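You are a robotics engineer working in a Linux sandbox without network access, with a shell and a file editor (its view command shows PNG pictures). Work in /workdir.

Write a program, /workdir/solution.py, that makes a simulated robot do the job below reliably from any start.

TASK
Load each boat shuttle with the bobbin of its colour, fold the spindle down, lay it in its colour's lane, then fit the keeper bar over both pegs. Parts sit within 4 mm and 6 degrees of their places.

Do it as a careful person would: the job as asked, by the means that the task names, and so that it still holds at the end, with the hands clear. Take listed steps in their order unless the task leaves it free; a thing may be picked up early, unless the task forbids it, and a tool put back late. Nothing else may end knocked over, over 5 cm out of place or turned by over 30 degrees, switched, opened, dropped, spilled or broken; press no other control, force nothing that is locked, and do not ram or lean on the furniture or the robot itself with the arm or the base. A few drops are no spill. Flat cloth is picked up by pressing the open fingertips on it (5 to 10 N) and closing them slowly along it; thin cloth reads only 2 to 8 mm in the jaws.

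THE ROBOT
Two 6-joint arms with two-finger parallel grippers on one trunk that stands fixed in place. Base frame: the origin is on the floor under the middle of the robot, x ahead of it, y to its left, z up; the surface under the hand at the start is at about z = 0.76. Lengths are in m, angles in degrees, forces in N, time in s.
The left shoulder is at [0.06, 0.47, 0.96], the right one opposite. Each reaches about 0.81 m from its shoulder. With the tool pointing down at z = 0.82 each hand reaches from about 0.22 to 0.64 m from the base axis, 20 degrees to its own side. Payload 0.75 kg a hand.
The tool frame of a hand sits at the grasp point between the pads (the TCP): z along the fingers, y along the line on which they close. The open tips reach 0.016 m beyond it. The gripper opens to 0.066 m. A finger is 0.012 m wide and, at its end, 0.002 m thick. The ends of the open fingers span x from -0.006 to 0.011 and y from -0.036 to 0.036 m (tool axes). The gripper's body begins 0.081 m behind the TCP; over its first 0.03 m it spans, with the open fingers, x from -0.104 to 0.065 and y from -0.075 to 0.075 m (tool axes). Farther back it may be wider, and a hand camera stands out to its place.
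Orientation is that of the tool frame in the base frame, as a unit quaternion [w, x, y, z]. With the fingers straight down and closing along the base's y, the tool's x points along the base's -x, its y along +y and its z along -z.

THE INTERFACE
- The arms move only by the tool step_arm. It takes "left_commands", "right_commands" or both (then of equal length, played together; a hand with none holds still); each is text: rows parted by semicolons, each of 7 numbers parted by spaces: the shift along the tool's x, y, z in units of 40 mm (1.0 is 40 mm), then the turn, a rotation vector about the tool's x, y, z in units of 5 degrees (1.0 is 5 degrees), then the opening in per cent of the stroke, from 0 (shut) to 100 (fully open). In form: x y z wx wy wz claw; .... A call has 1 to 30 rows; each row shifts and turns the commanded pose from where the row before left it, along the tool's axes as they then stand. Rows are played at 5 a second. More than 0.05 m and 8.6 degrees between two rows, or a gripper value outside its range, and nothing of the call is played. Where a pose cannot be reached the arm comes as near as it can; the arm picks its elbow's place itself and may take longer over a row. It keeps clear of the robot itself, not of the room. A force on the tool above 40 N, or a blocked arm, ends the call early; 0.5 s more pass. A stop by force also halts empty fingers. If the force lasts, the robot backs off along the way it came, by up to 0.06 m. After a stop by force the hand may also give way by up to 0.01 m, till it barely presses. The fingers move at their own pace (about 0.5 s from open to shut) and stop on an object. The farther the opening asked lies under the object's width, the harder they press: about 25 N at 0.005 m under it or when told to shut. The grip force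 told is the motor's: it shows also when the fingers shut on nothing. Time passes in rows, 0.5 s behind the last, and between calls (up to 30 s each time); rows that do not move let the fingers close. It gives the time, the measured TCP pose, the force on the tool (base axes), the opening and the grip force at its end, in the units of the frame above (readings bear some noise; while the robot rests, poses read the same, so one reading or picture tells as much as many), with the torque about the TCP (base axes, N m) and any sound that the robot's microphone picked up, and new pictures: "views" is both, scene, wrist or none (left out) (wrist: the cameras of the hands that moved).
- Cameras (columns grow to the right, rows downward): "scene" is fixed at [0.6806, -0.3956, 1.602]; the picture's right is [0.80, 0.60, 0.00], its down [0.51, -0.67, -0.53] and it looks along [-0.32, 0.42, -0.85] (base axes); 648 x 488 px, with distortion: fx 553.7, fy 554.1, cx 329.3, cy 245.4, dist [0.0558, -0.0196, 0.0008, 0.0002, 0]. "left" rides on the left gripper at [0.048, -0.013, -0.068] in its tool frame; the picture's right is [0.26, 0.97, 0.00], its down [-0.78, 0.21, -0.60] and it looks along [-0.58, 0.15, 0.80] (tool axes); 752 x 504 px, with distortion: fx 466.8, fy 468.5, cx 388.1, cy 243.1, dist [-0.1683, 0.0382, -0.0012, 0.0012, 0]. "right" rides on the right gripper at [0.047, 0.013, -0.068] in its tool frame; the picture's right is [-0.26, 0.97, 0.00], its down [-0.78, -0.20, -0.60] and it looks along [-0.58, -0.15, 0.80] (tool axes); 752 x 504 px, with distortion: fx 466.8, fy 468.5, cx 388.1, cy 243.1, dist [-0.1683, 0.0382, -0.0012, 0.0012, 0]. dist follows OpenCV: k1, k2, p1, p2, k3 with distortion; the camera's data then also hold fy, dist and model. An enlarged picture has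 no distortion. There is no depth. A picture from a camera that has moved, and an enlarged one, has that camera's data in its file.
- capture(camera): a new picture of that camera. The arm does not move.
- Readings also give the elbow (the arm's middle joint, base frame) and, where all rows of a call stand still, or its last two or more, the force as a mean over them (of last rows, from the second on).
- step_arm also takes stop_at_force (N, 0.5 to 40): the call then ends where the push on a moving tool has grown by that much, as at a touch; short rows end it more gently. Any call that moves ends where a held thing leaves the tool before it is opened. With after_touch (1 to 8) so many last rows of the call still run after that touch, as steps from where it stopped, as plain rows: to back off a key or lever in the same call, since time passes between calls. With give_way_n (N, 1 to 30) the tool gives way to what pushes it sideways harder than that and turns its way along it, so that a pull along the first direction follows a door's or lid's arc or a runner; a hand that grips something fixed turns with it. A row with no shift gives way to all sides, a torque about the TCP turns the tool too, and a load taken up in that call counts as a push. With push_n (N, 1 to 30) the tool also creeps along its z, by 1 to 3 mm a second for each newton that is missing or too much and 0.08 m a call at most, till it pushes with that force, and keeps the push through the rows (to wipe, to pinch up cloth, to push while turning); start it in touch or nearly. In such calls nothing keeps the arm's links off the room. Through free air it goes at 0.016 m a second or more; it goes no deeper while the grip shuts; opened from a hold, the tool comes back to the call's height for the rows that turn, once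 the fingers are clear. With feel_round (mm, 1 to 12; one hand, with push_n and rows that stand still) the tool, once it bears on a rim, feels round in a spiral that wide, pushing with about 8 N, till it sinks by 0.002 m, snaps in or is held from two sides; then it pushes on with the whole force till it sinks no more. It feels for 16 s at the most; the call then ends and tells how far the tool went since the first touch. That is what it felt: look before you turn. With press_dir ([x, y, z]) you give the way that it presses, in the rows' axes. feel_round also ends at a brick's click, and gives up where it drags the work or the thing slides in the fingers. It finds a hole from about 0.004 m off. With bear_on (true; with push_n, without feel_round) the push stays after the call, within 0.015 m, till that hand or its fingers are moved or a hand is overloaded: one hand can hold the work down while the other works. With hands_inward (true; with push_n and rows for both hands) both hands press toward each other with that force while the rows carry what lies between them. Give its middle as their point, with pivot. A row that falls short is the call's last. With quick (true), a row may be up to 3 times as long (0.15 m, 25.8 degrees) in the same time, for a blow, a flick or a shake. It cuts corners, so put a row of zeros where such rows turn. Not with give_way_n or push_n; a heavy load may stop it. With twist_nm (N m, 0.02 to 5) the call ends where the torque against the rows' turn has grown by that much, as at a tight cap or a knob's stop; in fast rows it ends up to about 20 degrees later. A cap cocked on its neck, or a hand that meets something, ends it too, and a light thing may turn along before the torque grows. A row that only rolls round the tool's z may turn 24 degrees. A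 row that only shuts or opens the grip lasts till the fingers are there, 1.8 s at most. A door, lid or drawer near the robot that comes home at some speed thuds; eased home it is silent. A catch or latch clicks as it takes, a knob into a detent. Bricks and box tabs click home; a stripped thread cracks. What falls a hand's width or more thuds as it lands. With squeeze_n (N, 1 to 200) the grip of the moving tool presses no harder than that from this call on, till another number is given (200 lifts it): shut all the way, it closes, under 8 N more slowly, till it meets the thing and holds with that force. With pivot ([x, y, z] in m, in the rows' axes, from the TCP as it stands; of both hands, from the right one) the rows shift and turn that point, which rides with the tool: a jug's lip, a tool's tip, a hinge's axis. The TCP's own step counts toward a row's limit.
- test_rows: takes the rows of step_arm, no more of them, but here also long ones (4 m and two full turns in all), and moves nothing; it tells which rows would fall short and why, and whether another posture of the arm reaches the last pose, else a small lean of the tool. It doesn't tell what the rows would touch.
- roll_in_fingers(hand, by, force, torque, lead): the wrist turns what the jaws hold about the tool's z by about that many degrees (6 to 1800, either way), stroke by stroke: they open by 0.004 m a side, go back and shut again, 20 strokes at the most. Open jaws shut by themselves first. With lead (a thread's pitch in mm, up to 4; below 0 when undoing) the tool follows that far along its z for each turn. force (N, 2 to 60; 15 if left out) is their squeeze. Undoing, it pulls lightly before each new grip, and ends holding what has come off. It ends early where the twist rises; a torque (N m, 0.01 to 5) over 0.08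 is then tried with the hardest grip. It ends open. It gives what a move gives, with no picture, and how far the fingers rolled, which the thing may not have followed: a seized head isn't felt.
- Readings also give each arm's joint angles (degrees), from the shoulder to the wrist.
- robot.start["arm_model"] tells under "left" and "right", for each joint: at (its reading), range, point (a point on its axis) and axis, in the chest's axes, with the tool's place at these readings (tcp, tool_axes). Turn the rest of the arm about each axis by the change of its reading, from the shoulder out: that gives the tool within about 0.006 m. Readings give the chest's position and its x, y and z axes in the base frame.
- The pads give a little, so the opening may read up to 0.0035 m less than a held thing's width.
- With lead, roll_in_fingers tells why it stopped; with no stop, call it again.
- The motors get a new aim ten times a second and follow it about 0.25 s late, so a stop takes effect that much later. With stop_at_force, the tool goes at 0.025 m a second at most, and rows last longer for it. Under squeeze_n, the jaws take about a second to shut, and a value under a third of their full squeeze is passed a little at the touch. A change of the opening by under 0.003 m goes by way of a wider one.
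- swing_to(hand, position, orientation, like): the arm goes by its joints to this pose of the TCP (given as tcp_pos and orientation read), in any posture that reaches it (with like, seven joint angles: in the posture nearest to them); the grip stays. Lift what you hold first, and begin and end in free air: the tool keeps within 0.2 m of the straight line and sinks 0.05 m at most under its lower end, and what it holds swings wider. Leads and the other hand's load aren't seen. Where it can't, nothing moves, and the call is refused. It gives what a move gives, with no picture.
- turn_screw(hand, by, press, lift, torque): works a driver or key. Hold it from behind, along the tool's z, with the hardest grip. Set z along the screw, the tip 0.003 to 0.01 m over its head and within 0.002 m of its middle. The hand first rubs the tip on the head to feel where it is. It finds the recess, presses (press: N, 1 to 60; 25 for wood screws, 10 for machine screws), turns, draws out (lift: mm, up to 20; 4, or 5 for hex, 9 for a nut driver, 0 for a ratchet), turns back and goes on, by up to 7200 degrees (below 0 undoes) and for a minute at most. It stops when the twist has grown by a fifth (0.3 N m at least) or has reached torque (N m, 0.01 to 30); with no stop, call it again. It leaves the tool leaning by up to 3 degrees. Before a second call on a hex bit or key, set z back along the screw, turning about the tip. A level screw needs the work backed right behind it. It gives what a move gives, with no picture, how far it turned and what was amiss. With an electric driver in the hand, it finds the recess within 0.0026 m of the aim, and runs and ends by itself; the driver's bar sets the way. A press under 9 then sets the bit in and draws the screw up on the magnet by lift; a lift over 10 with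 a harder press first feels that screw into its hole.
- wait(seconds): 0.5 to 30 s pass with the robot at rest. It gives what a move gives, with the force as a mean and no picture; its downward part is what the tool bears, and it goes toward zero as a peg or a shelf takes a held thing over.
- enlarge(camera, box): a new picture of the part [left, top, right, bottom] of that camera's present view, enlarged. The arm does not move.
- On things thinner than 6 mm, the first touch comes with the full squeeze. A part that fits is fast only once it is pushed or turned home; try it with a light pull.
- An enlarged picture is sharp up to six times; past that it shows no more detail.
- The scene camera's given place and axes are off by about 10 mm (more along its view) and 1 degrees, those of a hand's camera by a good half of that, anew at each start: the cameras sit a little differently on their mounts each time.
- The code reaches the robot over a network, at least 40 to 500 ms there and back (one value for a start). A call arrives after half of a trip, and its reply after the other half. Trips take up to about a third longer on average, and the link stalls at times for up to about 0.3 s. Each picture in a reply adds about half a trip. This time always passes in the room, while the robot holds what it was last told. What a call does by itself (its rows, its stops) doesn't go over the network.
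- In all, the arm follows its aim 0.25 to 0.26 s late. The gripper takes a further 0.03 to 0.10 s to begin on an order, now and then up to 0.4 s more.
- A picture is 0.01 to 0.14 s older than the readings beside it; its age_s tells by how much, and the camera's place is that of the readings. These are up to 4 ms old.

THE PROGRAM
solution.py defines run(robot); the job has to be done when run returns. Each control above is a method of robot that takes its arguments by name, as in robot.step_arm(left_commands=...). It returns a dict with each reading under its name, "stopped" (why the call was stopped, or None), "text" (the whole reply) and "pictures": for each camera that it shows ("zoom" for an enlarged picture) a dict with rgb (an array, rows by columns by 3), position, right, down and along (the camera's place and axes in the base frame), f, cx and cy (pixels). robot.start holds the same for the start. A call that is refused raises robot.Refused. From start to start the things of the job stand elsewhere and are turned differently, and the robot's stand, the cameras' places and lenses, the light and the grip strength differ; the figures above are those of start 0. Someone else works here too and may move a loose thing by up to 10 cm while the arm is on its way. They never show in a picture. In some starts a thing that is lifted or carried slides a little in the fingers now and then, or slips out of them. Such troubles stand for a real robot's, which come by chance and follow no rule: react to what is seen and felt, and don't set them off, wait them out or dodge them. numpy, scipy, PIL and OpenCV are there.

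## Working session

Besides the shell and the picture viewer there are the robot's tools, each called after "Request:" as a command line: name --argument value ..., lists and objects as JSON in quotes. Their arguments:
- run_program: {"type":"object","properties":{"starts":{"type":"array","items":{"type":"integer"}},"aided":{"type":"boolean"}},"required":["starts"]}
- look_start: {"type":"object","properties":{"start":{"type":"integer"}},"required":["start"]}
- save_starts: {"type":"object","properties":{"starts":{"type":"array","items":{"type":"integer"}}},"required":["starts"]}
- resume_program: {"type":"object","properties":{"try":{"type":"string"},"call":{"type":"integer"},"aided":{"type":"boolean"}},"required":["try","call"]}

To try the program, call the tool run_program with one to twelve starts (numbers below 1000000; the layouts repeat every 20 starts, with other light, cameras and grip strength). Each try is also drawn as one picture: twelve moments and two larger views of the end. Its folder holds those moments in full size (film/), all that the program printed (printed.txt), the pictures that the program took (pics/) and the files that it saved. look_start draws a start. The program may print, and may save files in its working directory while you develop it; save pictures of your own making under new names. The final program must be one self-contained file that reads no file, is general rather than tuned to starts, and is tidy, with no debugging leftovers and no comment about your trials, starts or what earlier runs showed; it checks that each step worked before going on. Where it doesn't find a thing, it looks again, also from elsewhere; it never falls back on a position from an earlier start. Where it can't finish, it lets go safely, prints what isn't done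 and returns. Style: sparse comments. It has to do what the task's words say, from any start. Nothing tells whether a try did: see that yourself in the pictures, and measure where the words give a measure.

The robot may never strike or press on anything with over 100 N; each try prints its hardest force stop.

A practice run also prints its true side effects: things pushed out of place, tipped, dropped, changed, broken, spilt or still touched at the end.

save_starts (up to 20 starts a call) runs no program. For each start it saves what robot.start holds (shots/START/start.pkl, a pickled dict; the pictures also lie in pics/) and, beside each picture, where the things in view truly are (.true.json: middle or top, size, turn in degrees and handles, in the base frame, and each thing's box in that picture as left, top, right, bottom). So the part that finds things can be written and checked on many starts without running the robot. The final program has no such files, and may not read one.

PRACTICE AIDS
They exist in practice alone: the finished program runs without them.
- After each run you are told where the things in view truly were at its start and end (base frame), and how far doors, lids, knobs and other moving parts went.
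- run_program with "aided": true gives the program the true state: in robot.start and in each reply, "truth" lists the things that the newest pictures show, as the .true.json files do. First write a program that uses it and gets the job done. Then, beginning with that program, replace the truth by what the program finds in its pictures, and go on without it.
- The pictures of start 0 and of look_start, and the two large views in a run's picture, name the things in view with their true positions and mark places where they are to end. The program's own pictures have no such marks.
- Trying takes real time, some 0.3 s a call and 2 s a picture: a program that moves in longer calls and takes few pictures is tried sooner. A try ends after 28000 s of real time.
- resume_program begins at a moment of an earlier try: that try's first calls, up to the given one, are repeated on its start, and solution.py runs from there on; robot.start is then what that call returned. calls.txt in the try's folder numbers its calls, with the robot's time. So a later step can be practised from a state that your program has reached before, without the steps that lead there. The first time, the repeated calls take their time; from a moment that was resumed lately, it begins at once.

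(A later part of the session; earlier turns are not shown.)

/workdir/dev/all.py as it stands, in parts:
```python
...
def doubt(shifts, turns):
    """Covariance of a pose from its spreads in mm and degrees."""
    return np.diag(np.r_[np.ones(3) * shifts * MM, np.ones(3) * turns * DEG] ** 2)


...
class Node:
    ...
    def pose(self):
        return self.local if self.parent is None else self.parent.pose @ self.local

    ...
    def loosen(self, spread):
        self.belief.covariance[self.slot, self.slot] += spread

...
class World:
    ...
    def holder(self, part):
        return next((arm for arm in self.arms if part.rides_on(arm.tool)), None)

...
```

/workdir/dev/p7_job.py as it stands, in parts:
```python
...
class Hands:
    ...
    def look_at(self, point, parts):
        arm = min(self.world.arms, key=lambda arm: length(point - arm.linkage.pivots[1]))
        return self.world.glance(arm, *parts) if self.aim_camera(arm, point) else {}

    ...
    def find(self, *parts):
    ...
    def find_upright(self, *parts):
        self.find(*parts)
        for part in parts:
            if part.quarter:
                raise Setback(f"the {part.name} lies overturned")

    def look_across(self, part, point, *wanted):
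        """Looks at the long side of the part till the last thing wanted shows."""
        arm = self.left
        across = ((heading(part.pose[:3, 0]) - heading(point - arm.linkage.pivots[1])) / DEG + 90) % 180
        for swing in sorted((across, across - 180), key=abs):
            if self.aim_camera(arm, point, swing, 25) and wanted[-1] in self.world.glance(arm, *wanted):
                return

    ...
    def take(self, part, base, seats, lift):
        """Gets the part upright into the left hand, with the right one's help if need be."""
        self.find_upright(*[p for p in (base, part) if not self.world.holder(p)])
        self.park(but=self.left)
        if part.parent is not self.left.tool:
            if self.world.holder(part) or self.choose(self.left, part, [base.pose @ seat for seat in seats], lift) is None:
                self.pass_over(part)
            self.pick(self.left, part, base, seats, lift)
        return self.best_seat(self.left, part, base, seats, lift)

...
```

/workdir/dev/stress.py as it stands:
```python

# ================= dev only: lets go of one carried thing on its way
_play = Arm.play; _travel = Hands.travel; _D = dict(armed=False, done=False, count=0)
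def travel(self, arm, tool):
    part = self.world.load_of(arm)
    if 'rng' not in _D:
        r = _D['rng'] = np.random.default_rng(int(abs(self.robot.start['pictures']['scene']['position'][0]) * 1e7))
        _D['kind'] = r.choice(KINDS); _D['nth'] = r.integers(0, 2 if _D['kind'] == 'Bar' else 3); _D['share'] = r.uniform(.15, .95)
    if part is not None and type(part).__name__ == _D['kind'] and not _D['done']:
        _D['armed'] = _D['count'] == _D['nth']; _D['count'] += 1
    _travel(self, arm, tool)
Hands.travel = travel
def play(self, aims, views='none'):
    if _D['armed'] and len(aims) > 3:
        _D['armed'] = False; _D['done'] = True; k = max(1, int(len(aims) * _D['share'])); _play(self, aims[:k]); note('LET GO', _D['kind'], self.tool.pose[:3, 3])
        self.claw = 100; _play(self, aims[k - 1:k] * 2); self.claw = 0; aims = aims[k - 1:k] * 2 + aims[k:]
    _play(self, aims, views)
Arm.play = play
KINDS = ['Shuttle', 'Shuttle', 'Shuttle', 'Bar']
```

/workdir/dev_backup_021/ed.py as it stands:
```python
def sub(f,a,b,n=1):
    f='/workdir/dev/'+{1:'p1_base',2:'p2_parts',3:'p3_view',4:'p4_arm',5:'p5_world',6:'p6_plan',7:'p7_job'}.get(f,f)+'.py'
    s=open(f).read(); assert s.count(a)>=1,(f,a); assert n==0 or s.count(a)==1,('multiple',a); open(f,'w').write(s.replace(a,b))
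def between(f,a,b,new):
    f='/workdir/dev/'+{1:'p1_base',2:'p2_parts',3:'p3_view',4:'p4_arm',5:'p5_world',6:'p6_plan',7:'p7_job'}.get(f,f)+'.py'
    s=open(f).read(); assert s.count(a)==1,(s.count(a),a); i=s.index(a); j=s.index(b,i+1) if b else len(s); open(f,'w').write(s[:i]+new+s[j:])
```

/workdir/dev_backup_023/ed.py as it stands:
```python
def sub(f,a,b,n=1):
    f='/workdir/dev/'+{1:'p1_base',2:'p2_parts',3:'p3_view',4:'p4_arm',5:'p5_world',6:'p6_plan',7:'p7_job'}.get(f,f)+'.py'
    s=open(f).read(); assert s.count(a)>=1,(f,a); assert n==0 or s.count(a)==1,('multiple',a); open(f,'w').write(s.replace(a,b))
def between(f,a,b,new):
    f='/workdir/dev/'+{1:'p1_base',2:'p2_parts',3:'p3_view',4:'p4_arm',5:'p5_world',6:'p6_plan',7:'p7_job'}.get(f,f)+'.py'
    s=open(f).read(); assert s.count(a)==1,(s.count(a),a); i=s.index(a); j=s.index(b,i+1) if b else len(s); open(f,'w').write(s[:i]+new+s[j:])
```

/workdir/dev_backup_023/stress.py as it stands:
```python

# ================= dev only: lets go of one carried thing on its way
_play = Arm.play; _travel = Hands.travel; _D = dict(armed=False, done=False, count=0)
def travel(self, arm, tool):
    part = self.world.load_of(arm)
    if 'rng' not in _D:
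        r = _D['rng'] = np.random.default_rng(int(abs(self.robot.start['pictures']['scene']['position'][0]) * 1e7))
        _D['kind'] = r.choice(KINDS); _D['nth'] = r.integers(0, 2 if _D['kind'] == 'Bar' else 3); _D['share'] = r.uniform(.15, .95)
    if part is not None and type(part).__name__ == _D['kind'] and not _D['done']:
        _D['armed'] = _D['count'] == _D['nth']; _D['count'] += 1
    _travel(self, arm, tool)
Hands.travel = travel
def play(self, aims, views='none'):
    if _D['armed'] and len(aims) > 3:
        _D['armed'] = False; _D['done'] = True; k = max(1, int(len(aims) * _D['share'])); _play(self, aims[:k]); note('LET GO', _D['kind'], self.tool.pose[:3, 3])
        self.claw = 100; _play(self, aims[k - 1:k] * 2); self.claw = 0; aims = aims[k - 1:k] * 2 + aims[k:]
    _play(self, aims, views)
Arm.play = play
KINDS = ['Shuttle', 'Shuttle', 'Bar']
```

```bash
cd /workdir/dev && cat > e_tmp.py <<'EOF'
from ed import *
sub(7, '''    def look_across(self, part, point, *wanted):''', '''    def size_up(self, part):
        """A part that has fallen may lie on others; a view from a second side tells its height."""
        if part.losses and not self.world.holder(part):
            part.loosen(doubt(8, 1))
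            self.look_at(part.pose[:3, 3], [part])
            self.find(part)

    def look_across(self, part, point, *wanted):''')
sub(7, '''        self.find_upright(*[p for p in (base, part) if not self.world.holder(p)])
''', '''        self.find_upright(*[p for p in (base, part) if not self.world.holder(p)])
        self.size_up(part)
''')
EOF
python3 e_tmp.py; rm e_tmp.py; cd ..; grep -n "def turn_up" -A16 dev/p7_job.py; grep -n "losses" dev/p*.py | cut -c1-150
```

```text
246:    def turn_up(self, part):
247-        """Lets an overturned part topple on the table by a quarter turn or, for want of room, just moves it there."""
248-        world = self.world
249-        if not world.holder(part):
250-            if part.quarter == 1 and part is not world.bar:
251-                part.placed = False
252-                self.look_across(part, part.pose[:3, 3], part)
253-                part.placed = True
254-            self.find(part)
255-            if not part.quarter:
256-                return
257-            for rest, arm in itertools.product((part.toppling(), part.lying), world.arms):
258-                spots = sorted(self.table_spots(part, rest), key=lambda spot: length(spot[:3, 3] - self.left.linkage.pivots[1]))
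259-                spots = spots[::len(spots) // 30 + 1]
260-                self.park(but=arm)
261-                if spots and self.choose(arm, part, spots, 40) is not None:
262-                    break
dev/p2_parts.py:153:        self.placed, self.missed, self.losses = False, False, 0
dev/p2_parts.py:168:        self.placed, self.losses = False, self.losses + 1
dev/p2_parts.py:191:    rests = property(lambda self: [raised(self.lying, height) for height in (self.levels if self.losses else (0,))])
dev/p2_parts.py:282:    rests = property(lambda self: [shift(z=11)] + [shift(z=z) @ spin(Y * np.pi / 2) for z in (10.5, 25) if self.losses])
dev/p3_view.py:125:            rays = rays[(np.abs(spots - (0.48, 0.1)) < (0.25, 0.62)).all(1) & (length(spots - part.pose[:2, 3]) < (0.45 * part.loss
dev/p5_world.py:51:        part.losses = 0
dev/p5_world.py:72:            part.reset(None, level, doubt((30, 30, 8 if part.losses else 3), (3, 3, 0)) if standing else doubt((8, 30, 30), (20, 6,
dev/p5_world.py:179:        for quarter in part.quarters if (part.losses or before) and view.is_close else (0,):
dev/p7_job.py:161:        if part.losses and not self.world.holder(part):
```

```bash
cd /workdir/dev && cat > e_tmp.py <<'EOF'
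from ed import *
sub(7, '''                part.placed = True
            self.find(part)
''', '''                part.placed = True
            self.find(part)
            self.size_up(part)
''')
EOF
python3 e_tmp.py; rm e_tmp.py; cd ..; sed -i "s/^KINDS = .*/KINDS = ['Bar', 'Bar', 'Shuttle']/" dev/stress.py; ./mk.sh dev/stress.py; cat dev/sm.sh
```

```text
2019 solution.py
#!/bin/sh
# summary of runs: sm.sh 010
for d in /workdir/runs/$1_*; do echo "== $(basename $d) $(tail -1 $d/log.txt)"; grep -E 'SETBACK|STOPPED|REFUSED|TEXT|Error' $d/log.txt | cut -c1-170 | head -${2:-12}; done
```

Request:
run_program --starts '[127,128,129,130,131,132,133,134,135,136,137,141]' --aided true

```text
start 127: the program ran to its end; ended at 833 s after 378 calls; force stops 0; side effects: none; picture: runs/028_start127/film.png
truly, at the start (base frame, m): shuttle rack middle [0.403, 0.133, 0.789], turned -91.0 degrees; purple boat shuttle middle [0.408, 0.346, 0.773], turned 180.0 degrees; purple weft bobbin middle [0.444, -0.06, 0.814], turned -89.0 degrees; yellow boat shuttle middle [0.365, 0.418, 0.773], turned 8.0 degrees; yellow weft bobbin middle [0.324, -0.062, 0.814], turned -89.0 degrees; teal boat shuttle middle [0.397, 0.287, 0.773], turned 176.0 degrees; teal weft bobbin middle [0.384, -0.061, 0.814], turned -89.0 degrees; keeper bar middle [0.457, -0.216, 0.768], turned -152.0 degrees; peg board middle [0.384, -0.061, 0.778], turned -89.0 degrees; teal shuttle spindle middle [0.449, 0.283, 0.805], turned to 90.0 degrees (shut 0.0, open 90.0); purple shuttle spindle middle [0.46, 0.346, 0.805], turned to 90.0 degrees (shut 0.0, open 90.0); yellow shuttle spindle middle [0.313, 0.411, 0.805], turned to 90.0 degrees (shut 0.0, open 90.0); yarn scale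 tare button middle [0.591, 0.213, 0.781], slid to -0.0 (shut 0.0, open 0.002)
truly, at the end (base frame, m): shuttle rack middle [0.403, 0.132, 0.789], turned -91.0 degrees; purple boat shuttle middle [0.404, 0.188, 0.783], turned 179.0 degrees; purple weft bobbin middle [0.401, 0.188, 0.785], turned -91.0 degrees; yellow boat shuttle middle [0.402, 0.132, 0.783], turned -1.0 degrees; yellow weft bobbin middle [0.405, 0.132, 0.785], turned 89.0 degrees; teal boat shuttle middle [0.401, 0.075, 0.783], turned 179.0 degrees; teal weft bobbin middle [0.399, 0.075, 0.785], turned -91.0 degrees; keeper bar middle [0.403, 0.132, 0.806], turned -91.0 degrees; purple shuttle spindle middle [0.427, 0.187, 0.786], turned to -0.0 degrees (shut 0.0, open 90.0); taut yarn hank middle [0.626, -0.55, 0.813], turned -90.0 degrees; yellow shuttle spindle middle [0.38, 0.133, 0.786], turned to -0.0 degrees (shut 0.0, open 90.0)
truly, parts that move: teal shuttle spindle turns from 0 (shut) to 90 (open) degrees: 90 at the start, -0 to 90 on the way, -0 at the end; purple shuttle spindle turns from 0 (shut) to 90 (open) degrees: 90 at the start, -0 to 90 on the way, -0 at the end; yellow shuttle spindle turns from 0 (shut) to 90 (open) degrees: 90 at the start, -0 to 90 on the way, -0 at the end; yarn scale tare button slides from 0 (shut) to 2 (open) mm: -0 at the start, -0 to -0 on the way, -0 at the end
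Setback: the bar slipped out of the fingers
Setback: the bar lies overturned
All three shuttles are loaded and laid, and the bar is fitted.

start 128: the program ran to its end; ended at 554 s after 313 calls; force stops 0; side effects: none; picture: runs/028_start128/film.png
truly, at the start (base frame, m): shuttle rack middle [0.408, 0.101, 0.789], turned -93.0 degrees; purple boat shuttle middle [0.406, 0.368, 0.773], turned 174.0 degrees; purple weft bobbin middle [0.458, -0.079, 0.814], turned -95.0 degrees; yellow boat shuttle middle [0.407, 0.434, 0.773], turned 179.0 degrees; yellow weft bobbin middle [0.338, -0.068, 0.814], turned -95.0 degrees; teal boat shuttle middle [0.417, 0.279, 0.773], turned -169.0 degrees; teal weft bobbin middle [0.398, -0.074, 0.814], turned -95.0 degrees; keeper bar middle [0.384, -0.209, 0.767], turned -27.0 degrees; peg board middle [0.398, -0.074, 0.778], turned -95.0 degrees; teal shuttle spindle middle [0.468, 0.289, 0.805], turned to 90.0 degrees (shut 0.0, open 90.0); purple shuttle spindle middle [0.458, 0.363, 0.805], turned to 90.0 degrees (shut 0.0, open 90.0); yarn scale tare button middle [0.594, 0.205, 0.781], slid to -0.0 (shut 0.0, open 0.002); yellow shuttle spindle middle [0.459, 0.433, 0.805], turned to 90.0 degrees (shut 0.0, open 90.0)
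truly, at the end (base frame, m): shuttle rack middle [0.408, 0.101, 0.789], turned -93.0 degrees; purple boat shuttle middle [0.41, 0.156, 0.783], turned 177.0 degrees; purple weft bobbin middle [0.408, 0.156, 0.785], turned -93.0 degrees; yellow boat shuttle middle [0.407, 0.1, 0.783], turned 177.0 degrees; yellow weft bobbin middle [0.406, 0.1, 0.785], turned -93.0 degrees; teal boat shuttle middle [0.405, 0.045, 0.783], turned 178.0 degrees; teal weft bobbin middle [0.403, 0.045, 0.785], turned -92.0 degrees; keeper bar middle [0.409, 0.1, 0.806], turned 87.0 degrees; taut yarn hank middle [0.626, -0.55, 0.813], turned -90.0 degrees; purple shuttle spindle middle [0.433, 0.155, 0.786], turned to -0.0 degrees (shut 0.0, open 90.0)
truly, parts that move: teal shuttle spindle turns from 0 (shut) to 90 (open) degrees: 90 at the start, -0 to 90 on the way, -0 at the end; purple shuttle spindle turns from 0 (shut) to 90 (open) degrees: 90 at the start, -0 to 90 on the way, -0 at the end; yarn scale tare button slides from 0 (shut) to 2 (open) mm: -0 at the start, -0 to -0 on the way, -0 at the end; yellow shuttle spindle turns from 0 (shut) to 90 (open) degrees: 90 at the start, -0 to 90 on the way, -0 at the end
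Setback: the bar slipped out of the fingers
All three shuttles are loaded and laid, and the bar is fitted.

start 129: the program ran to its end; ended at 581 s after 321 calls; force stops 0; side effects: none; picture: runs/028_start129/film.png
truly, at the start (base frame, m): shuttle rack middle [0.411, 0.104, 0.789], turned -90.0 degrees; purple boat shuttle middle [0.404, 0.346, 0.773], turned -175.0 degrees; purple weft bobbin middle [0.482, -0.052, 0.814], turned -75.0 degrees; yellow boat shuttle middle [0.406, 0.421, 0.773], turned 178.0 degrees; yellow weft bobbin middle [0.366, -0.082, 0.814], turned -75.0 degrees; teal boat shuttle middle [0.396, 0.271, 0.773], turned -170.0 degrees; teal weft bobbin middle [0.424, -0.067, 0.814], turned -75.0 degrees; keeper bar middle [0.385, -0.23, 0.767], turned -23.0 degrees; teal shuttle spindle middle [0.447, 0.28, 0.805], turned to 90.0 degrees (shut 0.0, open 90.0); peg board middle [0.424, -0.067, 0.778], turned -75.0 degrees; purple shuttle spindle middle [0.455, 0.35, 0.805], turned to 90.0 degrees (shut 0.0, open 90.0); yarn scale tare button middle [0.594, 0.205, 0.781], slid to -0.0 (shut 0.0, open 0.002); yellow shuttle spindle middle [0.458, 0.419, 0.805], turned to 90.0 degrees (shut 0.0, open 90.0); yarn scale middle [0.68, 0.26, 0.771], turned -90.0 degrees
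truly, at the end (base frame, m): shuttle rack middle [0.411, 0.103, 0.789], turned -90.0 degrees; purple boat shuttle middle [0.41, 0.159, 0.783], turned 180.0 degrees; purple weft bobbin middle [0.408, 0.159, 0.785], turned -91.0 degrees; yellow boat shuttle middle [0.41, 0.103, 0.783], turned 180.0 degrees; yellow weft bobbin middle [0.407, 0.103, 0.785], turned 90.0 degrees; teal boat shuttle middle [0.409, 0.048, 0.783], turned 179.0 degrees; teal weft bobbin middle [0.407, 0.048, 0.785], turned 91.0 degrees; keeper bar middle [0.411, 0.103, 0.806], turned -90.0 degrees; taut yarn hank middle [0.626, -0.55, 0.813], turned -90.0 degrees; purple shuttle spindle middle [0.433, 0.159, 0.786], turned to -0.0 degrees (shut 0.0, open 90.0)
truly, parts that move: teal shuttle spindle turns from 0 (shut) to 90 (open) degrees: 90 at the start, -0 to 90 on the way, -0 at the end; purple shuttle spindle turns from 0 (shut) to 90 (open) degrees: 90 at the start, -0 to 90 on the way, -0 at the end; yarn scale tare button slides from 0 (shut) to 2 (open) mm: -0 at the start, -0 to -0 on the way, -0 at the end; yellow shuttle spindle turns from 0 (shut) to 90 (open) degrees: 90 at the start, -0 to 90 on the way, -0 at the end
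Setback: the bar slipped out of the fingers
All three shuttles are loaded and laid, and the bar is fitted.

start 130: the program ran to its end; ended at 606 s after 317 calls; force stops 0; side effects: none; picture: runs/028_start130/film.png
truly, at the start (base frame, m): shuttle rack middle [0.453, 0.175, 0.789], turned -87.0 degrees; purple boat shuttle middle [0.47, 0.398, 0.773], turned -175.0 degrees; purple weft bobbin middle [0.484, -0.005, 0.814], turned -95.0 degrees; yellow boat shuttle middle [0.483, 0.479, 0.773], turned 6.0 degrees; yellow weft bobbin middle [0.364, 0.005, 0.814], turned -95.0 degrees; teal boat shuttle middle [0.458, 0.33, 0.773], turned 180.0 degrees; teal weft bobbin middle [0.424, 0.0, 0.814], turned -95.0 degrees; keeper bar middle [0.448, -0.16, 0.767], turned 28.0 degrees; teal shuttle spindle middle [0.51, 0.33, 0.805], turned to 90.0 degrees (shut 0.0, open 90.0); purple shuttle spindle middle [0.522, 0.402, 0.805], turned to 90.0 degrees (shut 0.0, open 90.0); yellow shuttle spindle middle [0.431, 0.474, 0.805], turned to 90.0 degrees (shut 0.0, open 90.0); peg board middle [0.424, 0.0, 0.778], turned -95.0 degrees; yarn scale tare button middle [0.644, 0.255, 0.781], slid to -0.0 (shut 0.0, open 0.002); yarn scale middle [0.73, 0.31, 0.771], turned -90.0 degrees
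truly, at the end (base frame, m): shuttle rack middle [0.453, 0.175, 0.789], turned -87.0 degrees; purple boat shuttle middle [0.449, 0.23, 0.783], turned -177.0 degrees; purple weft bobbin middle [0.448, 0.229, 0.785], turned -87.0 degrees; yellow boat shuttle middle [0.453, 0.175, 0.783], turned 3.0 degrees; yellow weft bobbin middle [0.456, 0.176, 0.785], turned 93.0 degrees; teal boat shuttle middle [0.455, 0.119, 0.783], turned -177.0 degrees; teal weft bobbin middle [0.452, 0.118, 0.785], turned -87.0 degrees; keeper bar middle [0.454, 0.175, 0.806], turned 93.0 degrees; purple shuttle spindle middle [0.472, 0.231, 0.786], turned to -0.0 degrees (shut 0.0, open 90.0); yellow shuttle spindle middle [0.43, 0.174, 0.786], turned to -0.0 degrees (shut 0.0, open 90.0)
truly, parts that move: teal shuttle spindle turns from 0 (shut) to 90 (open) degrees: 90 at the start, -0 to 90 on the way, -0 at the end; purple shuttle spindle turns from 0 (shut) to 90 (open) degrees: 90 at the start, -0 to 90 on the way, -0 at the end; yellow shuttle spindle turns from 0 (shut) to 90 (open) degrees: 90 at the start, -0 to 90 on the way, -0 at the end; yarn scale tare button slides from 0 (shut) to 2 (open) mm: -0 at the start, -0 to -0 on the way, -0 at the end
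Setback: the bar slipped out of the fingers
All three shuttles are loaded and laid, and the bar is fitted.

start 131: the program ran to its end; ended at 502 s after 301 calls; force stops 0; side effects: none; picture: runs/028_start131/film.png
truly, at the start (base frame, m): shuttle rack middle [0.393, 0.165, 0.789], turned -89.0 degrees; purple boat shuttle middle [0.388, 0.401, 0.773], turned 176.0 degrees; purple weft bobbin middle [0.49, -0.01, 0.814], turned -87.0 degrees; yellow boat shuttle middle [0.456, 0.477, 0.773], turned 177.0 degrees; yellow weft bobbin middle [0.371, -0.017, 0.814], turned -87.0 degrees; teal boat shuttle middle [0.421, 0.323, 0.773], turned 178.0 degrees; teal weft bobbin middle [0.431, -0.013, 0.814], turned -87.0 degrees; keeper bar middle [0.31, -0.092, 0.767], turned -95.0 degrees; peg board middle [0.431, -0.013, 0.778], turned -87.0 degrees; teal shuttle spindle middle [0.473, 0.321, 0.805], turned to 90.0 degrees (shut 0.0, open 90.0); purple shuttle spindle middle [0.44, 0.397, 0.805], turned to 90.0 degrees (shut 0.0, open 90.0); yarn scale tare button middle [0.594, 0.255, 0.781], slid to -0.0 (shut 0.0, open 0.002); yellow shuttle spindle middle [0.508, 0.474, 0.805], turned to 90.0 degrees (shut 0.0, open 90.0)
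truly, at the end (base frame, m): shuttle rack middle [0.394, 0.164, 0.789], turned -89.0 degrees; purple boat shuttle middle [0.395, 0.219, 0.783], turned -179.0 degrees; purple weft bobbin middle [0.393, 0.219, 0.785], turned -89.0 degrees; yellow boat shuttle middle [0.393, 0.164, 0.783], turned -179.0 degrees; yellow weft bobbin middle [0.391, 0.164, 0.785], turned -89.0 degrees; teal boat shuttle middle [0.394, 0.108, 0.783], turned -179.0 degrees; teal weft bobbin middle [0.392, 0.107, 0.785], turned -89.0 degrees; keeper bar middle [0.393, 0.164, 0.806], turned -89.0 degrees; purple shuttle spindle middle [0.417, 0.219, 0.786], turned to -0.0 degrees (shut 0.0, open 90.0); taut yarn hank middle [0.626, -0.5, 0.813], turned -90.0 degrees; yellow shuttle spindle middle [0.416, 0.164, 0.786], turned to -0.0 degrees (shut 0.0, open 90.0)
truly, parts that move: teal shuttle spindle turns from 0 (shut) to 90 (open) degrees: 90 at the start, -0 to 90 on the way, -0 at the end; purple shuttle spindle turns from 0 (shut) to 90 (open) degrees: 90 at the start, -0 to 90 on the way, -0 at the end; yarn scale tare button slides from 0 (shut) to 2 (open) mm: -0 at the start, -0 to -0 on the way, -0 at the end; yellow shuttle spindle turns from 0 (shut) to 90 (open) degrees: 90 at the start, -0 to 90 on the way, -0 at the end
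Setback: the purple shuttle slipped out of the fingers
All three shuttles are loaded and laid, and the bar is fitted.

start 132: the program ran to its end; ended at 656 s after 324 calls; force stops 0; side effects: none; picture: runs/028_start132/film.png
truly, at the start (base frame, m): shuttle rack middle [0.353, 0.126, 0.789], turned -89.0 degrees; purple boat shuttle middle [0.35, 0.344, 0.773], turned 176.0 degrees; purple weft bobbin middle [0.384, -0.05, 0.814], turned -82.0 degrees; yellow boat shuttle middle [0.353, 0.419, 0.773], turned -178.0 degrees; yellow weft bobbin middle [0.265, -0.066, 0.814], turned -82.0 degrees; teal boat shuttle middle [0.351, 0.276, 0.773], turned 178.0 degrees; teal weft bobbin middle [0.324, -0.058, 0.814], turned -82.0 degrees; keeper bar middle [0.388, -0.221, 0.767], turned 118.0 degrees; peg board middle [0.324, -0.058, 0.778], turned -82.0 degrees; teal shuttle spindle middle [0.403, 0.274, 0.805], turned to 90.0 degrees (shut 0.0, open 90.0); purple shuttle spindle middle [0.402, 0.34, 0.805], turned to 90.0 degrees (shut 0.0, open 90.0); yarn scale tare button middle [0.544, 0.205, 0.781], slid to -0.0 (shut 0.0, open 0.002); yellow shuttle spindle middle [0.405, 0.421, 0.805], turned to 90.0 degrees (shut 0.0, open 90.0)
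truly, at the end (base frame, m): shuttle rack middle [0.354, 0.125, 0.789], turned -89.0 degrees; purple boat shuttle middle [0.352, 0.181, 0.783], turned -179.0 degrees; purple weft bobbin middle [0.349, 0.181, 0.785], turned -89.0 degrees; yellow boat shuttle middle [0.354, 0.126, 0.783], turned -179.0 degrees; yellow weft bobbin middle [0.352, 0.126, 0.785], turned 91.0 degrees; teal boat shuttle middle [0.354, 0.07, 0.783], turned -179.0 degrees; teal weft bobbin middle [0.351, 0.07, 0.785], turned -88.0 degrees; keeper bar middle [0.354, 0.125, 0.806], turned -89.0 degrees; taut yarn hank middle [0.576, -0.55, 0.813], turned -90.0 degrees; purple shuttle spindle middle [0.374, 0.181, 0.786], turned to -0.0 degrees (shut 0.0, open 90.0); yellow shuttle spindle middle [0.377, 0.127, 0.786], turned to -0.0 degrees (shut 0.0, open 90.0)
truly, parts that move: teal shuttle spindle turns from 0 (shut) to 90 (open) degrees: 90 at the start, -0 to 90 on the way, -0 at the end; purple shuttle spindle turns from 0 (shut) to 90 (open) degrees: 90 at the start, -0 to 90 on the way, -0 at the end; yarn scale tare button slides from 0 (shut) to 2 (open) mm: -0 at the start, -0 to -0 on the way, -0 at the end; yellow shuttle spindle turns from 0 (shut) to 90 (open) degrees: 90 at the start, -0 to 90 on the way, -0 at the end
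Setback: the right arm stopped: stopped in row 8 (right hand): the held thing left the tool; the commanded pose is now the measured one
Setback: the bar slipped out of the fingers
All three shuttles are loaded and laid, and the bar is fitted.

start 133: the program ran to its end; ended at 1504 s after 511 calls; force stops 0; side effects: none; picture: runs/028_start133/film.png
truly, at the start (base frame, m): shuttle rack middle [0.395, 0.125, 0.789], turned -97.0 degrees; purple boat shuttle middle [0.373, 0.35, 0.773], turned -172.0 degrees; purple weft bobbin middle [0.468, -0.041, 0.814], turned -80.0 degrees; yellow boat shuttle middle [0.408, 0.412, 0.773], turned 180.0 degrees; yellow weft bobbin middle [0.349, -0.061, 0.814], turned -80.0 degrees; teal boat shuttle middle [0.408, 0.28, 0.773], turned 180.0 degrees; teal weft bobbin middle [0.409, -0.051, 0.814], turned -80.0 degrees; keeper bar middle [0.342, -0.217, 0.767], turned 89.0 degrees; teal shuttle spindle middle [0.46, 0.28, 0.805], turned to 90.0 degrees (shut 0.0, open 90.0); peg board middle [0.409, -0.051, 0.778], turned -80.0 degrees; purple shuttle spindle middle [0.425, 0.358, 0.805], turned to 90.0 degrees (shut 0.0, open 90.0); yellow shuttle spindle middle [0.46, 0.412, 0.805], turned to 90.0 degrees (shut 0.0, open 90.0); yarn scale tare button middle [0.594, 0.205, 0.781], slid to -0.0 (shut 0.0, open 0.002)
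truly, at the end (base frame, m): shuttle rack middle [0.395, 0.124, 0.789], turned -97.0 degrees; purple boat shuttle middle [0.401, 0.179, 0.783], turned 173.0 degrees; purple weft bobbin middle [0.399, 0.179, 0.785], turned -97.0 degrees; yellow boat shuttle middle [0.394, 0.124, 0.783], turned 174.0 degrees; yellow weft bobbin middle [0.392, 0.124, 0.785], turned -96.0 degrees; teal boat shuttle middle [0.388, 0.068, 0.783], turned 173.0 degrees; teal weft bobbin middle [0.386, 0.068, 0.785], turned -97.0 degrees; keeper bar middle [0.387, 0.293, 0.77], turned 154.0 degrees; peg board middle [0.406, -0.048, 0.778], turned -81.0 degrees; taut yarn hank middle [0.626, -0.55, 0.813], turned -90.0 degrees; yarn snippet middle [0.737, -0.445, 0.761]; yarn end middle [0.762, -0.418, 0.769]; yarn end middle [0.755, -0.443, 0.77]; teal shuttle spindle middle [0.411, 0.065, 0.786], turned to -0.0 degrees (shut 0.0, open 90.0); purple shuttle spindle middle [0.424, 0.177, 0.786], turned to -0.0 degrees (shut 0.0, open 90.0); yellow shuttle spindle middle [0.416, 0.121, 0.786], turned to -0.0 degrees (shut 0.0, open 90.0)
truly, parts that move: teal shuttle spindle turns from 0 (shut) to 90 (open) degrees: 90 at the start, -0 to 90 on the way, -0 at the end; purple shuttle spindle turns from 0 (shut) to 90 (open) degrees: 90 at the start, -0 to 90 on the way, -0 at the end; yellow shuttle spindle turns from 0 (shut) to 90 (open) degrees: 90 at the start, -0 to 90 on the way, -0 at the end; yarn scale tare button slides from 0 (shut) to 2 (open) mm: -0 at the start, -0 to -0 on the way, -0 at the end
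Setback: the bar slipped out of the fingers
Setback: the bar lies overturned
Setback: the left arm stopped: stopped in row 1 (left hand): the held thing left the tool; the commanded pose is now the measured one
Setback: cannot find the bar
Setback: cannot find the bar
Setback: cannot find the bar
Setback: cannot find the bar
Setback: cannot find the bar
Setback: cannot find the bar
Not done: turn the keeper bar upright

start 134: the program ran to its end; ended at 790 s after 366 calls; force stops 0; side effects: none; picture: runs/028_start134/film.png
truly, at the start (base frame, m): shuttle rack middle [0.39, 0.104, 0.789], turned -92.0 degrees; purple boat shuttle middle [0.411, 0.348, 0.773], turned 179.0 degrees; purple weft bobbin middle [0.45, -0.064, 0.814], turned -82.0 degrees; yellow boat shuttle middle [0.391, 0.406, 0.773], turned 178.0 degrees; yellow weft bobbin middle [0.331, -0.08, 0.814], turned -82.0 degrees; teal boat shuttle middle [0.427, 0.268, 0.773], turned -6.0 degrees; teal weft bobbin middle [0.39, -0.072, 0.814], turned -82.0 degrees; keeper bar middle [0.403, -0.21, 0.767], turned -14.0 degrees; peg board middle [0.39, -0.072, 0.778], turned -82.0 degrees; teal shuttle spindle middle [0.375, 0.273, 0.805], turned to 90.0 degrees (shut 0.0, open 90.0); purple shuttle spindle middle [0.463, 0.347, 0.805], turned to 90.0 degrees (shut 0.0, open 90.0); yarn scale tare button middle [0.594, 0.205, 0.781], slid to -0.0 (shut 0.0, open 0.002); yellow shuttle spindle middle [0.443, 0.404, 0.805], turned to 90.0 degrees (shut 0.0, open 90.0); yarn scale middle [0.68, 0.26, 0.771], turned -90.0 degrees
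truly, at the end (base frame, m): shuttle rack middle [0.39, 0.104, 0.789], turned -92.0 degrees; purple boat shuttle middle [0.39, 0.16, 0.783], turned 178.0 degrees; purple weft bobbin middle [0.388, 0.16, 0.785], turned 91.0 degrees; yellow boat shuttle middle [0.39, 0.104, 0.783], turned 179.0 degrees; yellow weft bobbin middle [0.388, 0.104, 0.785], turned 89.0 degrees; teal boat shuttle middle [0.387, 0.049, 0.783], turned -1.0 degrees; teal weft bobbin middle [0.389, 0.049, 0.785], turned -92.0 degrees; keeper bar middle [0.389, 0.105, 0.806], turned 88.0 degrees; taut yarn hank middle [0.626, -0.55, 0.813], turned -90.0 degrees; purple shuttle spindle middle [0.413, 0.159, 0.786], turned to -0.0 degrees (shut 0.0, open 90.0)
truly, parts that move: teal shuttle spindle turns from 0 (shut) to 90 (open) degrees: 90 at the start, -0 to 90 on the way, -0 at the end; purple shuttle spindle turns from 0 (shut) to 90 (open) degrees: 90 at the start, -0 to 90 on the way, -0 at the end; yarn scale tare button slides from 0 (shut) to 2 (open) mm: -0 at the start, -0 to -0 on the way, -0 at the end; yellow shuttle spindle turns from 0 (shut) to 90 (open) degrees: 90 at the start, -0 to 90 on the way, -0 at the end
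Setback: the bar slipped out of the fingers
Setback: the bar lies overturned
All three shuttles are loaded and laid, and the bar is fitted.

start 135: the program ran to its end; ended at 747 s after 342 calls; force stops 0; side effects: none; picture: runs/028_start135/film.png
truly, at the start (base frame, m): shuttle rack middle [0.36, 0.077, 0.789], turned -88.0 degrees; purple boat shuttle middle [0.323, 0.299, 0.773], turned -174.0 degrees; purple weft bobbin middle [0.436, -0.082, 0.814], turned -82.0 degrees; yellow boat shuttle middle [0.387, 0.368, 0.773], turned 179.0 degrees; yellow weft bobbin middle [0.318, -0.099, 0.814], turned -82.0 degrees; teal boat shuttle middle [0.358, 0.23, 0.773], turned 180.0 degrees; teal weft bobbin middle [0.377, -0.091, 0.814], turned -82.0 degrees; keeper bar middle [0.377, -0.258, 0.767], turned -53.0 degrees; teal shuttle spindle middle [0.41, 0.23, 0.805], turned to 90.0 degrees (shut 0.0, open 90.0); purple shuttle spindle middle [0.375, 0.305, 0.805], turned to 90.0 degrees (shut 0.0, open 90.0); yarn scale tare button middle [0.544, 0.155, 0.781], slid to -0.0 (shut 0.0, open 0.002); peg board middle [0.377, -0.091, 0.778], turned -82.0 degrees; yellow shuttle spindle middle [0.439, 0.366, 0.805], turned to 90.0 degrees (shut 0.0, open 90.0); yarn scale middle [0.63, 0.21, 0.771], turned -90.0 degrees
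truly, at the end (base frame, m): shuttle rack middle [0.36, 0.077, 0.789], turned -88.0 degrees; purple boat shuttle middle [0.358, 0.133, 0.783], turned -178.0 degrees; purple weft bobbin middle [0.356, 0.133, 0.785], turned -88.0 degrees; yellow boat shuttle middle [0.359, 0.076, 0.783], turned -179.0 degrees; yellow weft bobbin middle [0.357, 0.077, 0.785], turned -89.0 degrees; teal boat shuttle middle [0.363, 0.02, 0.783], turned 2.0 degrees; teal weft bobbin middle [0.365, 0.021, 0.785], turned 92.0 degrees; keeper bar middle [0.361, 0.077, 0.806], turned -88.0 degrees; taut yarn hank middle [0.576, -0.6, 0.813], turned -90.0 degrees; purple shuttle spindle middle [0.38, 0.134, 0.786], turned to -0.0 degrees (shut 0.0, open 90.0)
truly, parts that move: teal shuttle spindle turns from 0 (shut) to 90 (open) degrees: 90 at the start, -0 to 90 on the way, -0 at the end; purple shuttle spindle turns from 0 (shut) to 90 (open) degrees: 90 at the start, -0 to 90 on the way, -0 at the end; yarn scale tare button slides from 0 (shut) to 2 (open) mm: -0 at the start, -0 to -0 on the way, -0 at the end; yellow shuttle spindle turns from 0 (shut) to 90 (open) degrees: 90 at the start, -0 to 90 on the way, -0 at the end
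Setback: the yellow shuttle slipped out of the fingers
All three shuttles are loaded and laid, and the bar is fitted.

start 136: the program ran to its end; ended at 571 s after 333 calls; force stops 0; side effects: none; picture: runs/028_start136/film.png
truly, at the start (base frame, m): shuttle rack middle [0.448, 0.082, 0.789], turned -87.0 degrees; purple boat shuttle middle [0.472, 0.309, 0.773], turned -179.0 degrees; purple weft bobbin middle [0.494, -0.089, 0.814], turned -97.0 degrees; yellow boat shuttle middle [0.489, 0.378, 0.773], turned 176.0 degrees; yellow weft bobbin middle [0.375, -0.074, 0.814], turned -97.0 degrees; teal boat shuttle middle [0.425, 0.247, 0.773], turned 176.0 degrees; teal weft bobbin middle [0.434, -0.082, 0.814], turned -97.0 degrees; keeper bar middle [0.398, -0.288, 0.767], turned 117.0 degrees; teal shuttle spindle middle [0.477, 0.243, 0.805], turned to 90.0 degrees (shut 0.0, open 90.0); purple shuttle spindle middle [0.524, 0.31, 0.805], turned to 90.0 degrees (shut 0.0, open 90.0); yellow shuttle spindle middle [0.541, 0.375, 0.805], turned to 90.0 degrees (shut 0.0, open 90.0); peg board middle [0.434, -0.082, 0.778], turned -97.0 degrees; yarn scale tare button middle [0.644, 0.155, 0.781], slid to -0.0 (shut 0.0, open 0.002); yarn scale middle [0.73, 0.21, 0.771], turned -90.0 degrees
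truly, at the end (base frame, m): shuttle rack middle [0.448, 0.08, 0.789], turned -87.0 degrees; purple boat shuttle middle [0.445, 0.136, 0.783], turned -177.0 degrees; purple weft bobbin middle [0.443, 0.136, 0.785], turned -92.0 degrees; yellow boat shuttle middle [0.45, 0.08, 0.783], turned -177.0 degrees; yellow weft bobbin middle [0.448, 0.079, 0.785], turned -87.0 degrees; teal boat shuttle middle [0.45, 0.025, 0.783], turned -177.0 degrees; teal weft bobbin middle [0.448, 0.025, 0.785], turned -87.0 degrees; keeper bar middle [0.448, 0.081, 0.806], turned 93.0 degrees
truly, parts that move: teal shuttle spindle turns from 0 (shut) to 90 (open) degrees: 90 at the start, -0 to 90 on the way, -0 at the end; purple shuttle spindle turns from 0 (shut) to 90 (open) degrees: 90 at the start, -0 to 90 on the way, -0 at the end; yellow shuttle spindle turns from 0 (shut) to 90 (open) degrees: 90 at the start, -0 to 90 on the way, -0 at the end; yarn scale tare button slides from 0 (shut) to 2 (open) mm: -0 at the start, -0 to -0 on the way, -0 at the end
Setback: the yellow shuttle slipped out of the fingers
All three shuttles are loaded and laid, and the bar is fitted.

start 137: the program ran to its end; ended at 581 s after 317 calls; force stops 0; side effects: none; picture: runs/028_start137/film.png
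truly, at the start (base frame, m): shuttle rack middle [0.439, 0.078, 0.789], turned -93.0 degrees; purple boat shuttle middle [0.472, 0.294, 0.773], turned 176.0 degrees; purple weft bobbin middle [0.53, -0.118, 0.814], turned -96.0 degrees; yellow boat shuttle middle [0.569, 0.407, 0.773], turned 14.0 degrees; yellow weft bobbin middle [0.411, -0.105, 0.814], turned -96.0 degrees; teal boat shuttle middle [0.454, 0.228, 0.773], turned -180.0 degrees; teal weft bobbin middle [0.47, -0.112, 0.814], turned -96.0 degrees; keeper bar middle [0.439, -0.197, 0.767], turned 8.0 degrees; teal shuttle spindle middle [0.506, 0.228, 0.805], turned to 90.0 degrees (shut 0.0, open 90.0); peg board middle [0.47, -0.112, 0.778], turned -96.0 degrees; purple shuttle spindle middle [0.524, 0.291, 0.805], turned to 90.0 degrees (shut 0.0, open 90.0); yarn scale tare button middle [0.644, 0.155, 0.781], slid to -0.0 (shut 0.0, open 0.002); yellow shuttle spindle middle [0.519, 0.394, 0.805], turned to 90.0 degrees (shut 0.0, open 90.0)
truly, at the end (base frame, m): shuttle rack middle [0.439, 0.078, 0.789], turned -93.0 degrees; purple boat shuttle middle [0.44, 0.135, 0.783], turned 177.0 degrees; purple weft bobbin middle [0.437, 0.134, 0.785], turned -93.0 degrees; yellow boat shuttle middle [0.44, 0.079, 0.783], turned -3.0 degrees; yellow weft bobbin middle [0.442, 0.078, 0.785], turned -93.0 degrees; teal boat shuttle middle [0.436, 0.021, 0.783], turned 177.0 degrees; teal weft bobbin middle [0.434, 0.022, 0.785], turned -93.0 degrees; keeper bar middle [0.439, 0.078, 0.806], turned 87.0 degrees
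truly, parts that move: teal shuttle spindle turns from 0 (shut) to 90 (open) degrees: 90 at the start, -0 to 90 on the way, -0 at the end; purple shuttle spindle turns from 0 (shut) to 90 (open) degrees: 90 at the start, -0 to 90 on the way, -0 at the end; yarn scale tare button slides from 0 (shut) to 2 (open) mm: -0 at the start, -0 to -0 on the way, -0 at the end; yellow shuttle spindle turns from 0 (shut) to 90 (open) degrees: 90 at the start, -0 to 90 on the way, -0 at the end
Setback: the purple shuttle slipped out of the fingers
All three shuttles are loaded and laid, and the bar is fitted.

start 141: the program ran to its end; ended at 564 s after 300 calls; force stops 0; side effects: none; picture: runs/028_start141/film.png
truly, at the start (base frame, m): shuttle rack middle [0.434, 0.131, 0.791], turned 175.0 degrees; purple boat shuttle middle [0.375, 0.341, 0.773], turned -176.0 degrees; purple weft bobbin middle [0.476, -0.106, 0.814], turned -98.0 degrees; yellow boat shuttle middle [0.385, 0.409, 0.773], turned -176.0 degrees; yellow weft bobbin middle [0.357, -0.091, 0.814], turned -98.0 degrees; teal boat shuttle middle [0.408, 0.28, 0.773], turned 180.0 degrees; teal weft bobbin middle [0.416, -0.099, 0.814], turned -98.0 degrees; keeper bar middle [0.389, -0.205, 0.767], turned 20.0 degrees; peg board middle [0.416, -0.099, 0.778], turned -98.0 degrees; teal shuttle spindle middle [0.46, 0.28, 0.805], turned to 90.0 degrees (shut 0.0, open 90.0); purple shuttle spindle middle [0.426, 0.345, 0.805], turned to 90.0 degrees (shut 0.0, open 90.0); yarn scale tare button middle [0.594, 0.205, 0.781], slid to -0.0 (shut 0.0, open 0.002); yellow shuttle spindle middle [0.437, 0.412, 0.805], turned to 90.0 degrees (shut 0.0, open 90.0); yarn scale middle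 [0.68, 0.26, 0.771], turned -90.0 degrees
truly, at the end (base frame, m): shuttle rack middle [0.432, 0.133, 0.791], turned 175.0 degrees; purple boat shuttle middle [0.489, 0.128, 0.785], turned 85.0 degrees; purple weft bobbin middle [0.489, 0.13, 0.787], turned -5.0 degrees; yellow boat shuttle middle [0.433, 0.133, 0.784], turned 85.0 degrees; yellow weft bobbin middle [0.433, 0.135, 0.786], turned 175.0 degrees; teal boat shuttle middle [0.377, 0.136, 0.784], turned 85.0 degrees; teal weft bobbin middle [0.377, 0.138, 0.786], turned 175.0 degrees; keeper bar middle [0.432, 0.132, 0.807], turned -5.0 degrees; taut yarn hank middle [0.626, -0.55, 0.813], turned -90.0 degrees; teal shuttle spindle middle [0.375, 0.114, 0.787], turned to -0.0 degrees (shut 0.0, open 90.0)
truly, parts that move: teal shuttle spindle turns from 0 (shut) to 90 (open) degrees: 90 at the start, -0 to 90 on the way, -0 at the end; purple shuttle spindle turns from 0 (shut) to 90 (open) degrees: 90 at the start, -0 to 90 on the way, -0 at the end; yarn scale tare button slides from 0 (shut) to 2 (open) mm: -0 at the start, -0 to -0 on the way, -0 at the end; yellow shuttle spindle turns from 0 (shut) to 90 (open) degrees: 90 at the start, -0 to 90 on the way, -0 at the end
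Setback: the bar slipped out of the fingers
All three shuttles are loaded and laid, and the bar is fitted.
```

```bash
cd /workdir && grep -n "LET GO" runs/028_start133/log.txt; sed -n '/LET GO/,$p' runs/028_start133/log.txt | cut -c1-170 | head -90
```

```text
228:250   461 LET GO Bar [0.37 0.02 0.92]
250   461 LET GO Bar [0.37 0.02 0.92]
253   469   pic scene  MISS:ba
254   472   pic right  MISS:ba
254   472 SETBACK set_down the bar slipped out of the fingers
254   472 recover
257   480   pic scene ra[142/162 x10 0.8mm 0.1d] yesh[127/127 x7 0.9mm 0.1d] tesh[127/127 x4 0.7mm 0.3d] push[125/126 x5 0.8mm 0.6d] yebo[45/48 x1 0.3mm 0.4d] tebo[46/49 
257   480 fit_bar bar
258   480   pic scene ra[147/163 x0 0.3mm 0.0d]
259   480   pic scene  MISS:ba
260   480   pic scene  MISS:ba
261   480   pic scene  MISS:ba
262   480   pic scene  MISS:ba
263   480   pic scene  MISS:ba
264   480   pic scene  MISS:ba
265   480   pic scene  MISS:ba
266   480   pic scene  MISS:ba
267   480   pic scene  MISS:ba
268   480   pic scene  MISS:ba
269   480   pic scene  MISS:ba
271   547 OVERTURNED bar 1
271   547   pic left ba[118/124 x0NEW 6.3mm 5.0d]
271   547 SETBACK fit_bar the bar lies overturned
271   547 recover
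274   560   pic scene ra[141/159 x6 0.6mm 0.1d] yesh[127/127 x4 0.7mm 0.1d] tesh[126/127 x3 0.6mm 0.3d] push[125/126 x4 0.7mm 0.5d] yebo[45/48 x1 0.3mm 0.3d] tebo[45/49 x
274   560 turn_up bar
275   560   pic scene ba[75/87 x6 0.9mm 0.3d]
277   568   pic right ba[96/119 x0 1.9mm 0.8d]
278   568   pic scene ba[78/87 x3 0.6mm 0.5d]
279   574 pick left bar rack
281   580   pic scene ba[70/83 x12!1929 13.1mm 10.2d]
282   582   pic left ba[63/72 x25!178!41 12.5mm 7.9d]W
284   586   pic scene ba[77/87 x1!52 2.4mm 2.4d]
285   588   pic left ba[61/70 x8 5.3mm 3.9d]
287   592   pic scene ba[73/87 x1 2.6mm 0.9d]
288   594   pic left ba[63/68 x5 5.4mm 0.5d]
290   598   pic left ba[65/70 x7 1.2mm 1.5d]
291   600   settle 1 [-0.77 -0.1  -0.84]
292   601   grip (0,) -> 12.8 32.9 tilt 9 q [60. 52. 59. -6. 75. 29.]
294   604   pic left ba[47/48 x2 5.2mm 2.2d]
294   604 set_down left bar
297   618   pic scene  MISS:ba
298   621 STOPPED stopped in row 1 (left hand): the held thing left the tool; the commanded pose is now the measured one
298   621 SETBACK set_down the left arm stopped: stopped in row 1 (left hand): the held thing left the tool; the commanded pose is now the measured one
298   621 recover
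301   630   pic scene ra[145/161 x8 0.7mm 0.1d] yesh[127/127 x5 0.7mm 0.2d] tesh[127/127 x4 0.7mm 0.3d] push[125/126 x4 0.7mm 0.5d] yebo[45/48 x1 0.3mm 0.3d] tebo[45/49 x
301   630 turn_up bar
302   630   pic scene  MISS:ba
303   630   pic scene  MISS:ba
304   630   pic scene  MISS:ba
305   630   pic scene  MISS:ba
306   630   pic scene  MISS:ba
307   630   pic scene  MISS:ba
308   630   pic scene  MISS:ba
309   630   pic scene  MISS:ba
310   630   pic scene  MISS:ba
311   630   pic scene  MISS:ba
312   630   pic scene  MISS:ba
314   690   pic left rej:yesh[81/81!43] rej:tesh[58/62!47] rej:push[125/125!54] rej:pubo[41/50!33] MISS:ba
316   700   pic left  MISS:ba
318   708   pic left  MISS:ba
320   714   pic left  MISS:ba
322   723   pic left rej:yesh[85/93!37] rej:push[85/94!97] rej:yebo[41/48!60] MISS:ba
324   732   pic left rej:tesh[40/42!30] MISS:ba
327   743   pic right  MISS:ba
329   750   pic right  MISS:ba
331   757   pic right  MISS:ba
333   762   pic right  MISS:ba
333   762 SETBACK turn_up cannot find the bar
333   762 recover
336   768   pic scene ra[143/161 x6 0.6mm 0.1d] yesh[127/127 x4 0.6mm 0.2d] tesh[127/127 x3 0.6mm 0.3d] push[125/126 x3 0.6mm 0.5d] yebo[45/48 x1 0.3mm 0.3d] tebo[46/49 x
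336   768 turn_up bar
337   768   pic scene  MISS:ba
338   768   pic scene  MISS:ba
339   768   pic scene  MISS:ba
340   768   pic scene  MISS:ba
341   768   pic scene  MISS:ba
342   768   pic scene  MISS:ba
343   768   pic scene  MISS:ba
344   768   pic scene  MISS:ba
345   768   pic scene  MISS:ba
346   768   pic scene  MISS:ba
347   768   pic scene  MISS:ba
349   828   pic left rej:yesh[79/79!42] rej:tesh[58/60!47] rej:push[123/125!52] MISS:ba
351   838   pic left  MISS:ba
353   846   pic left rej:yesh[42/48!59] MISS:ba
355   852   pic left  MISS:ba
357   862   pic left rej:yesh[93/100!47] rej:push[91/100!86] rej:yebo[47/61!52] MISS:ba
359   871   pic left  MISS:ba
362   884   pic right  MISS:ba
364   892   pic right  MISS:ba
```

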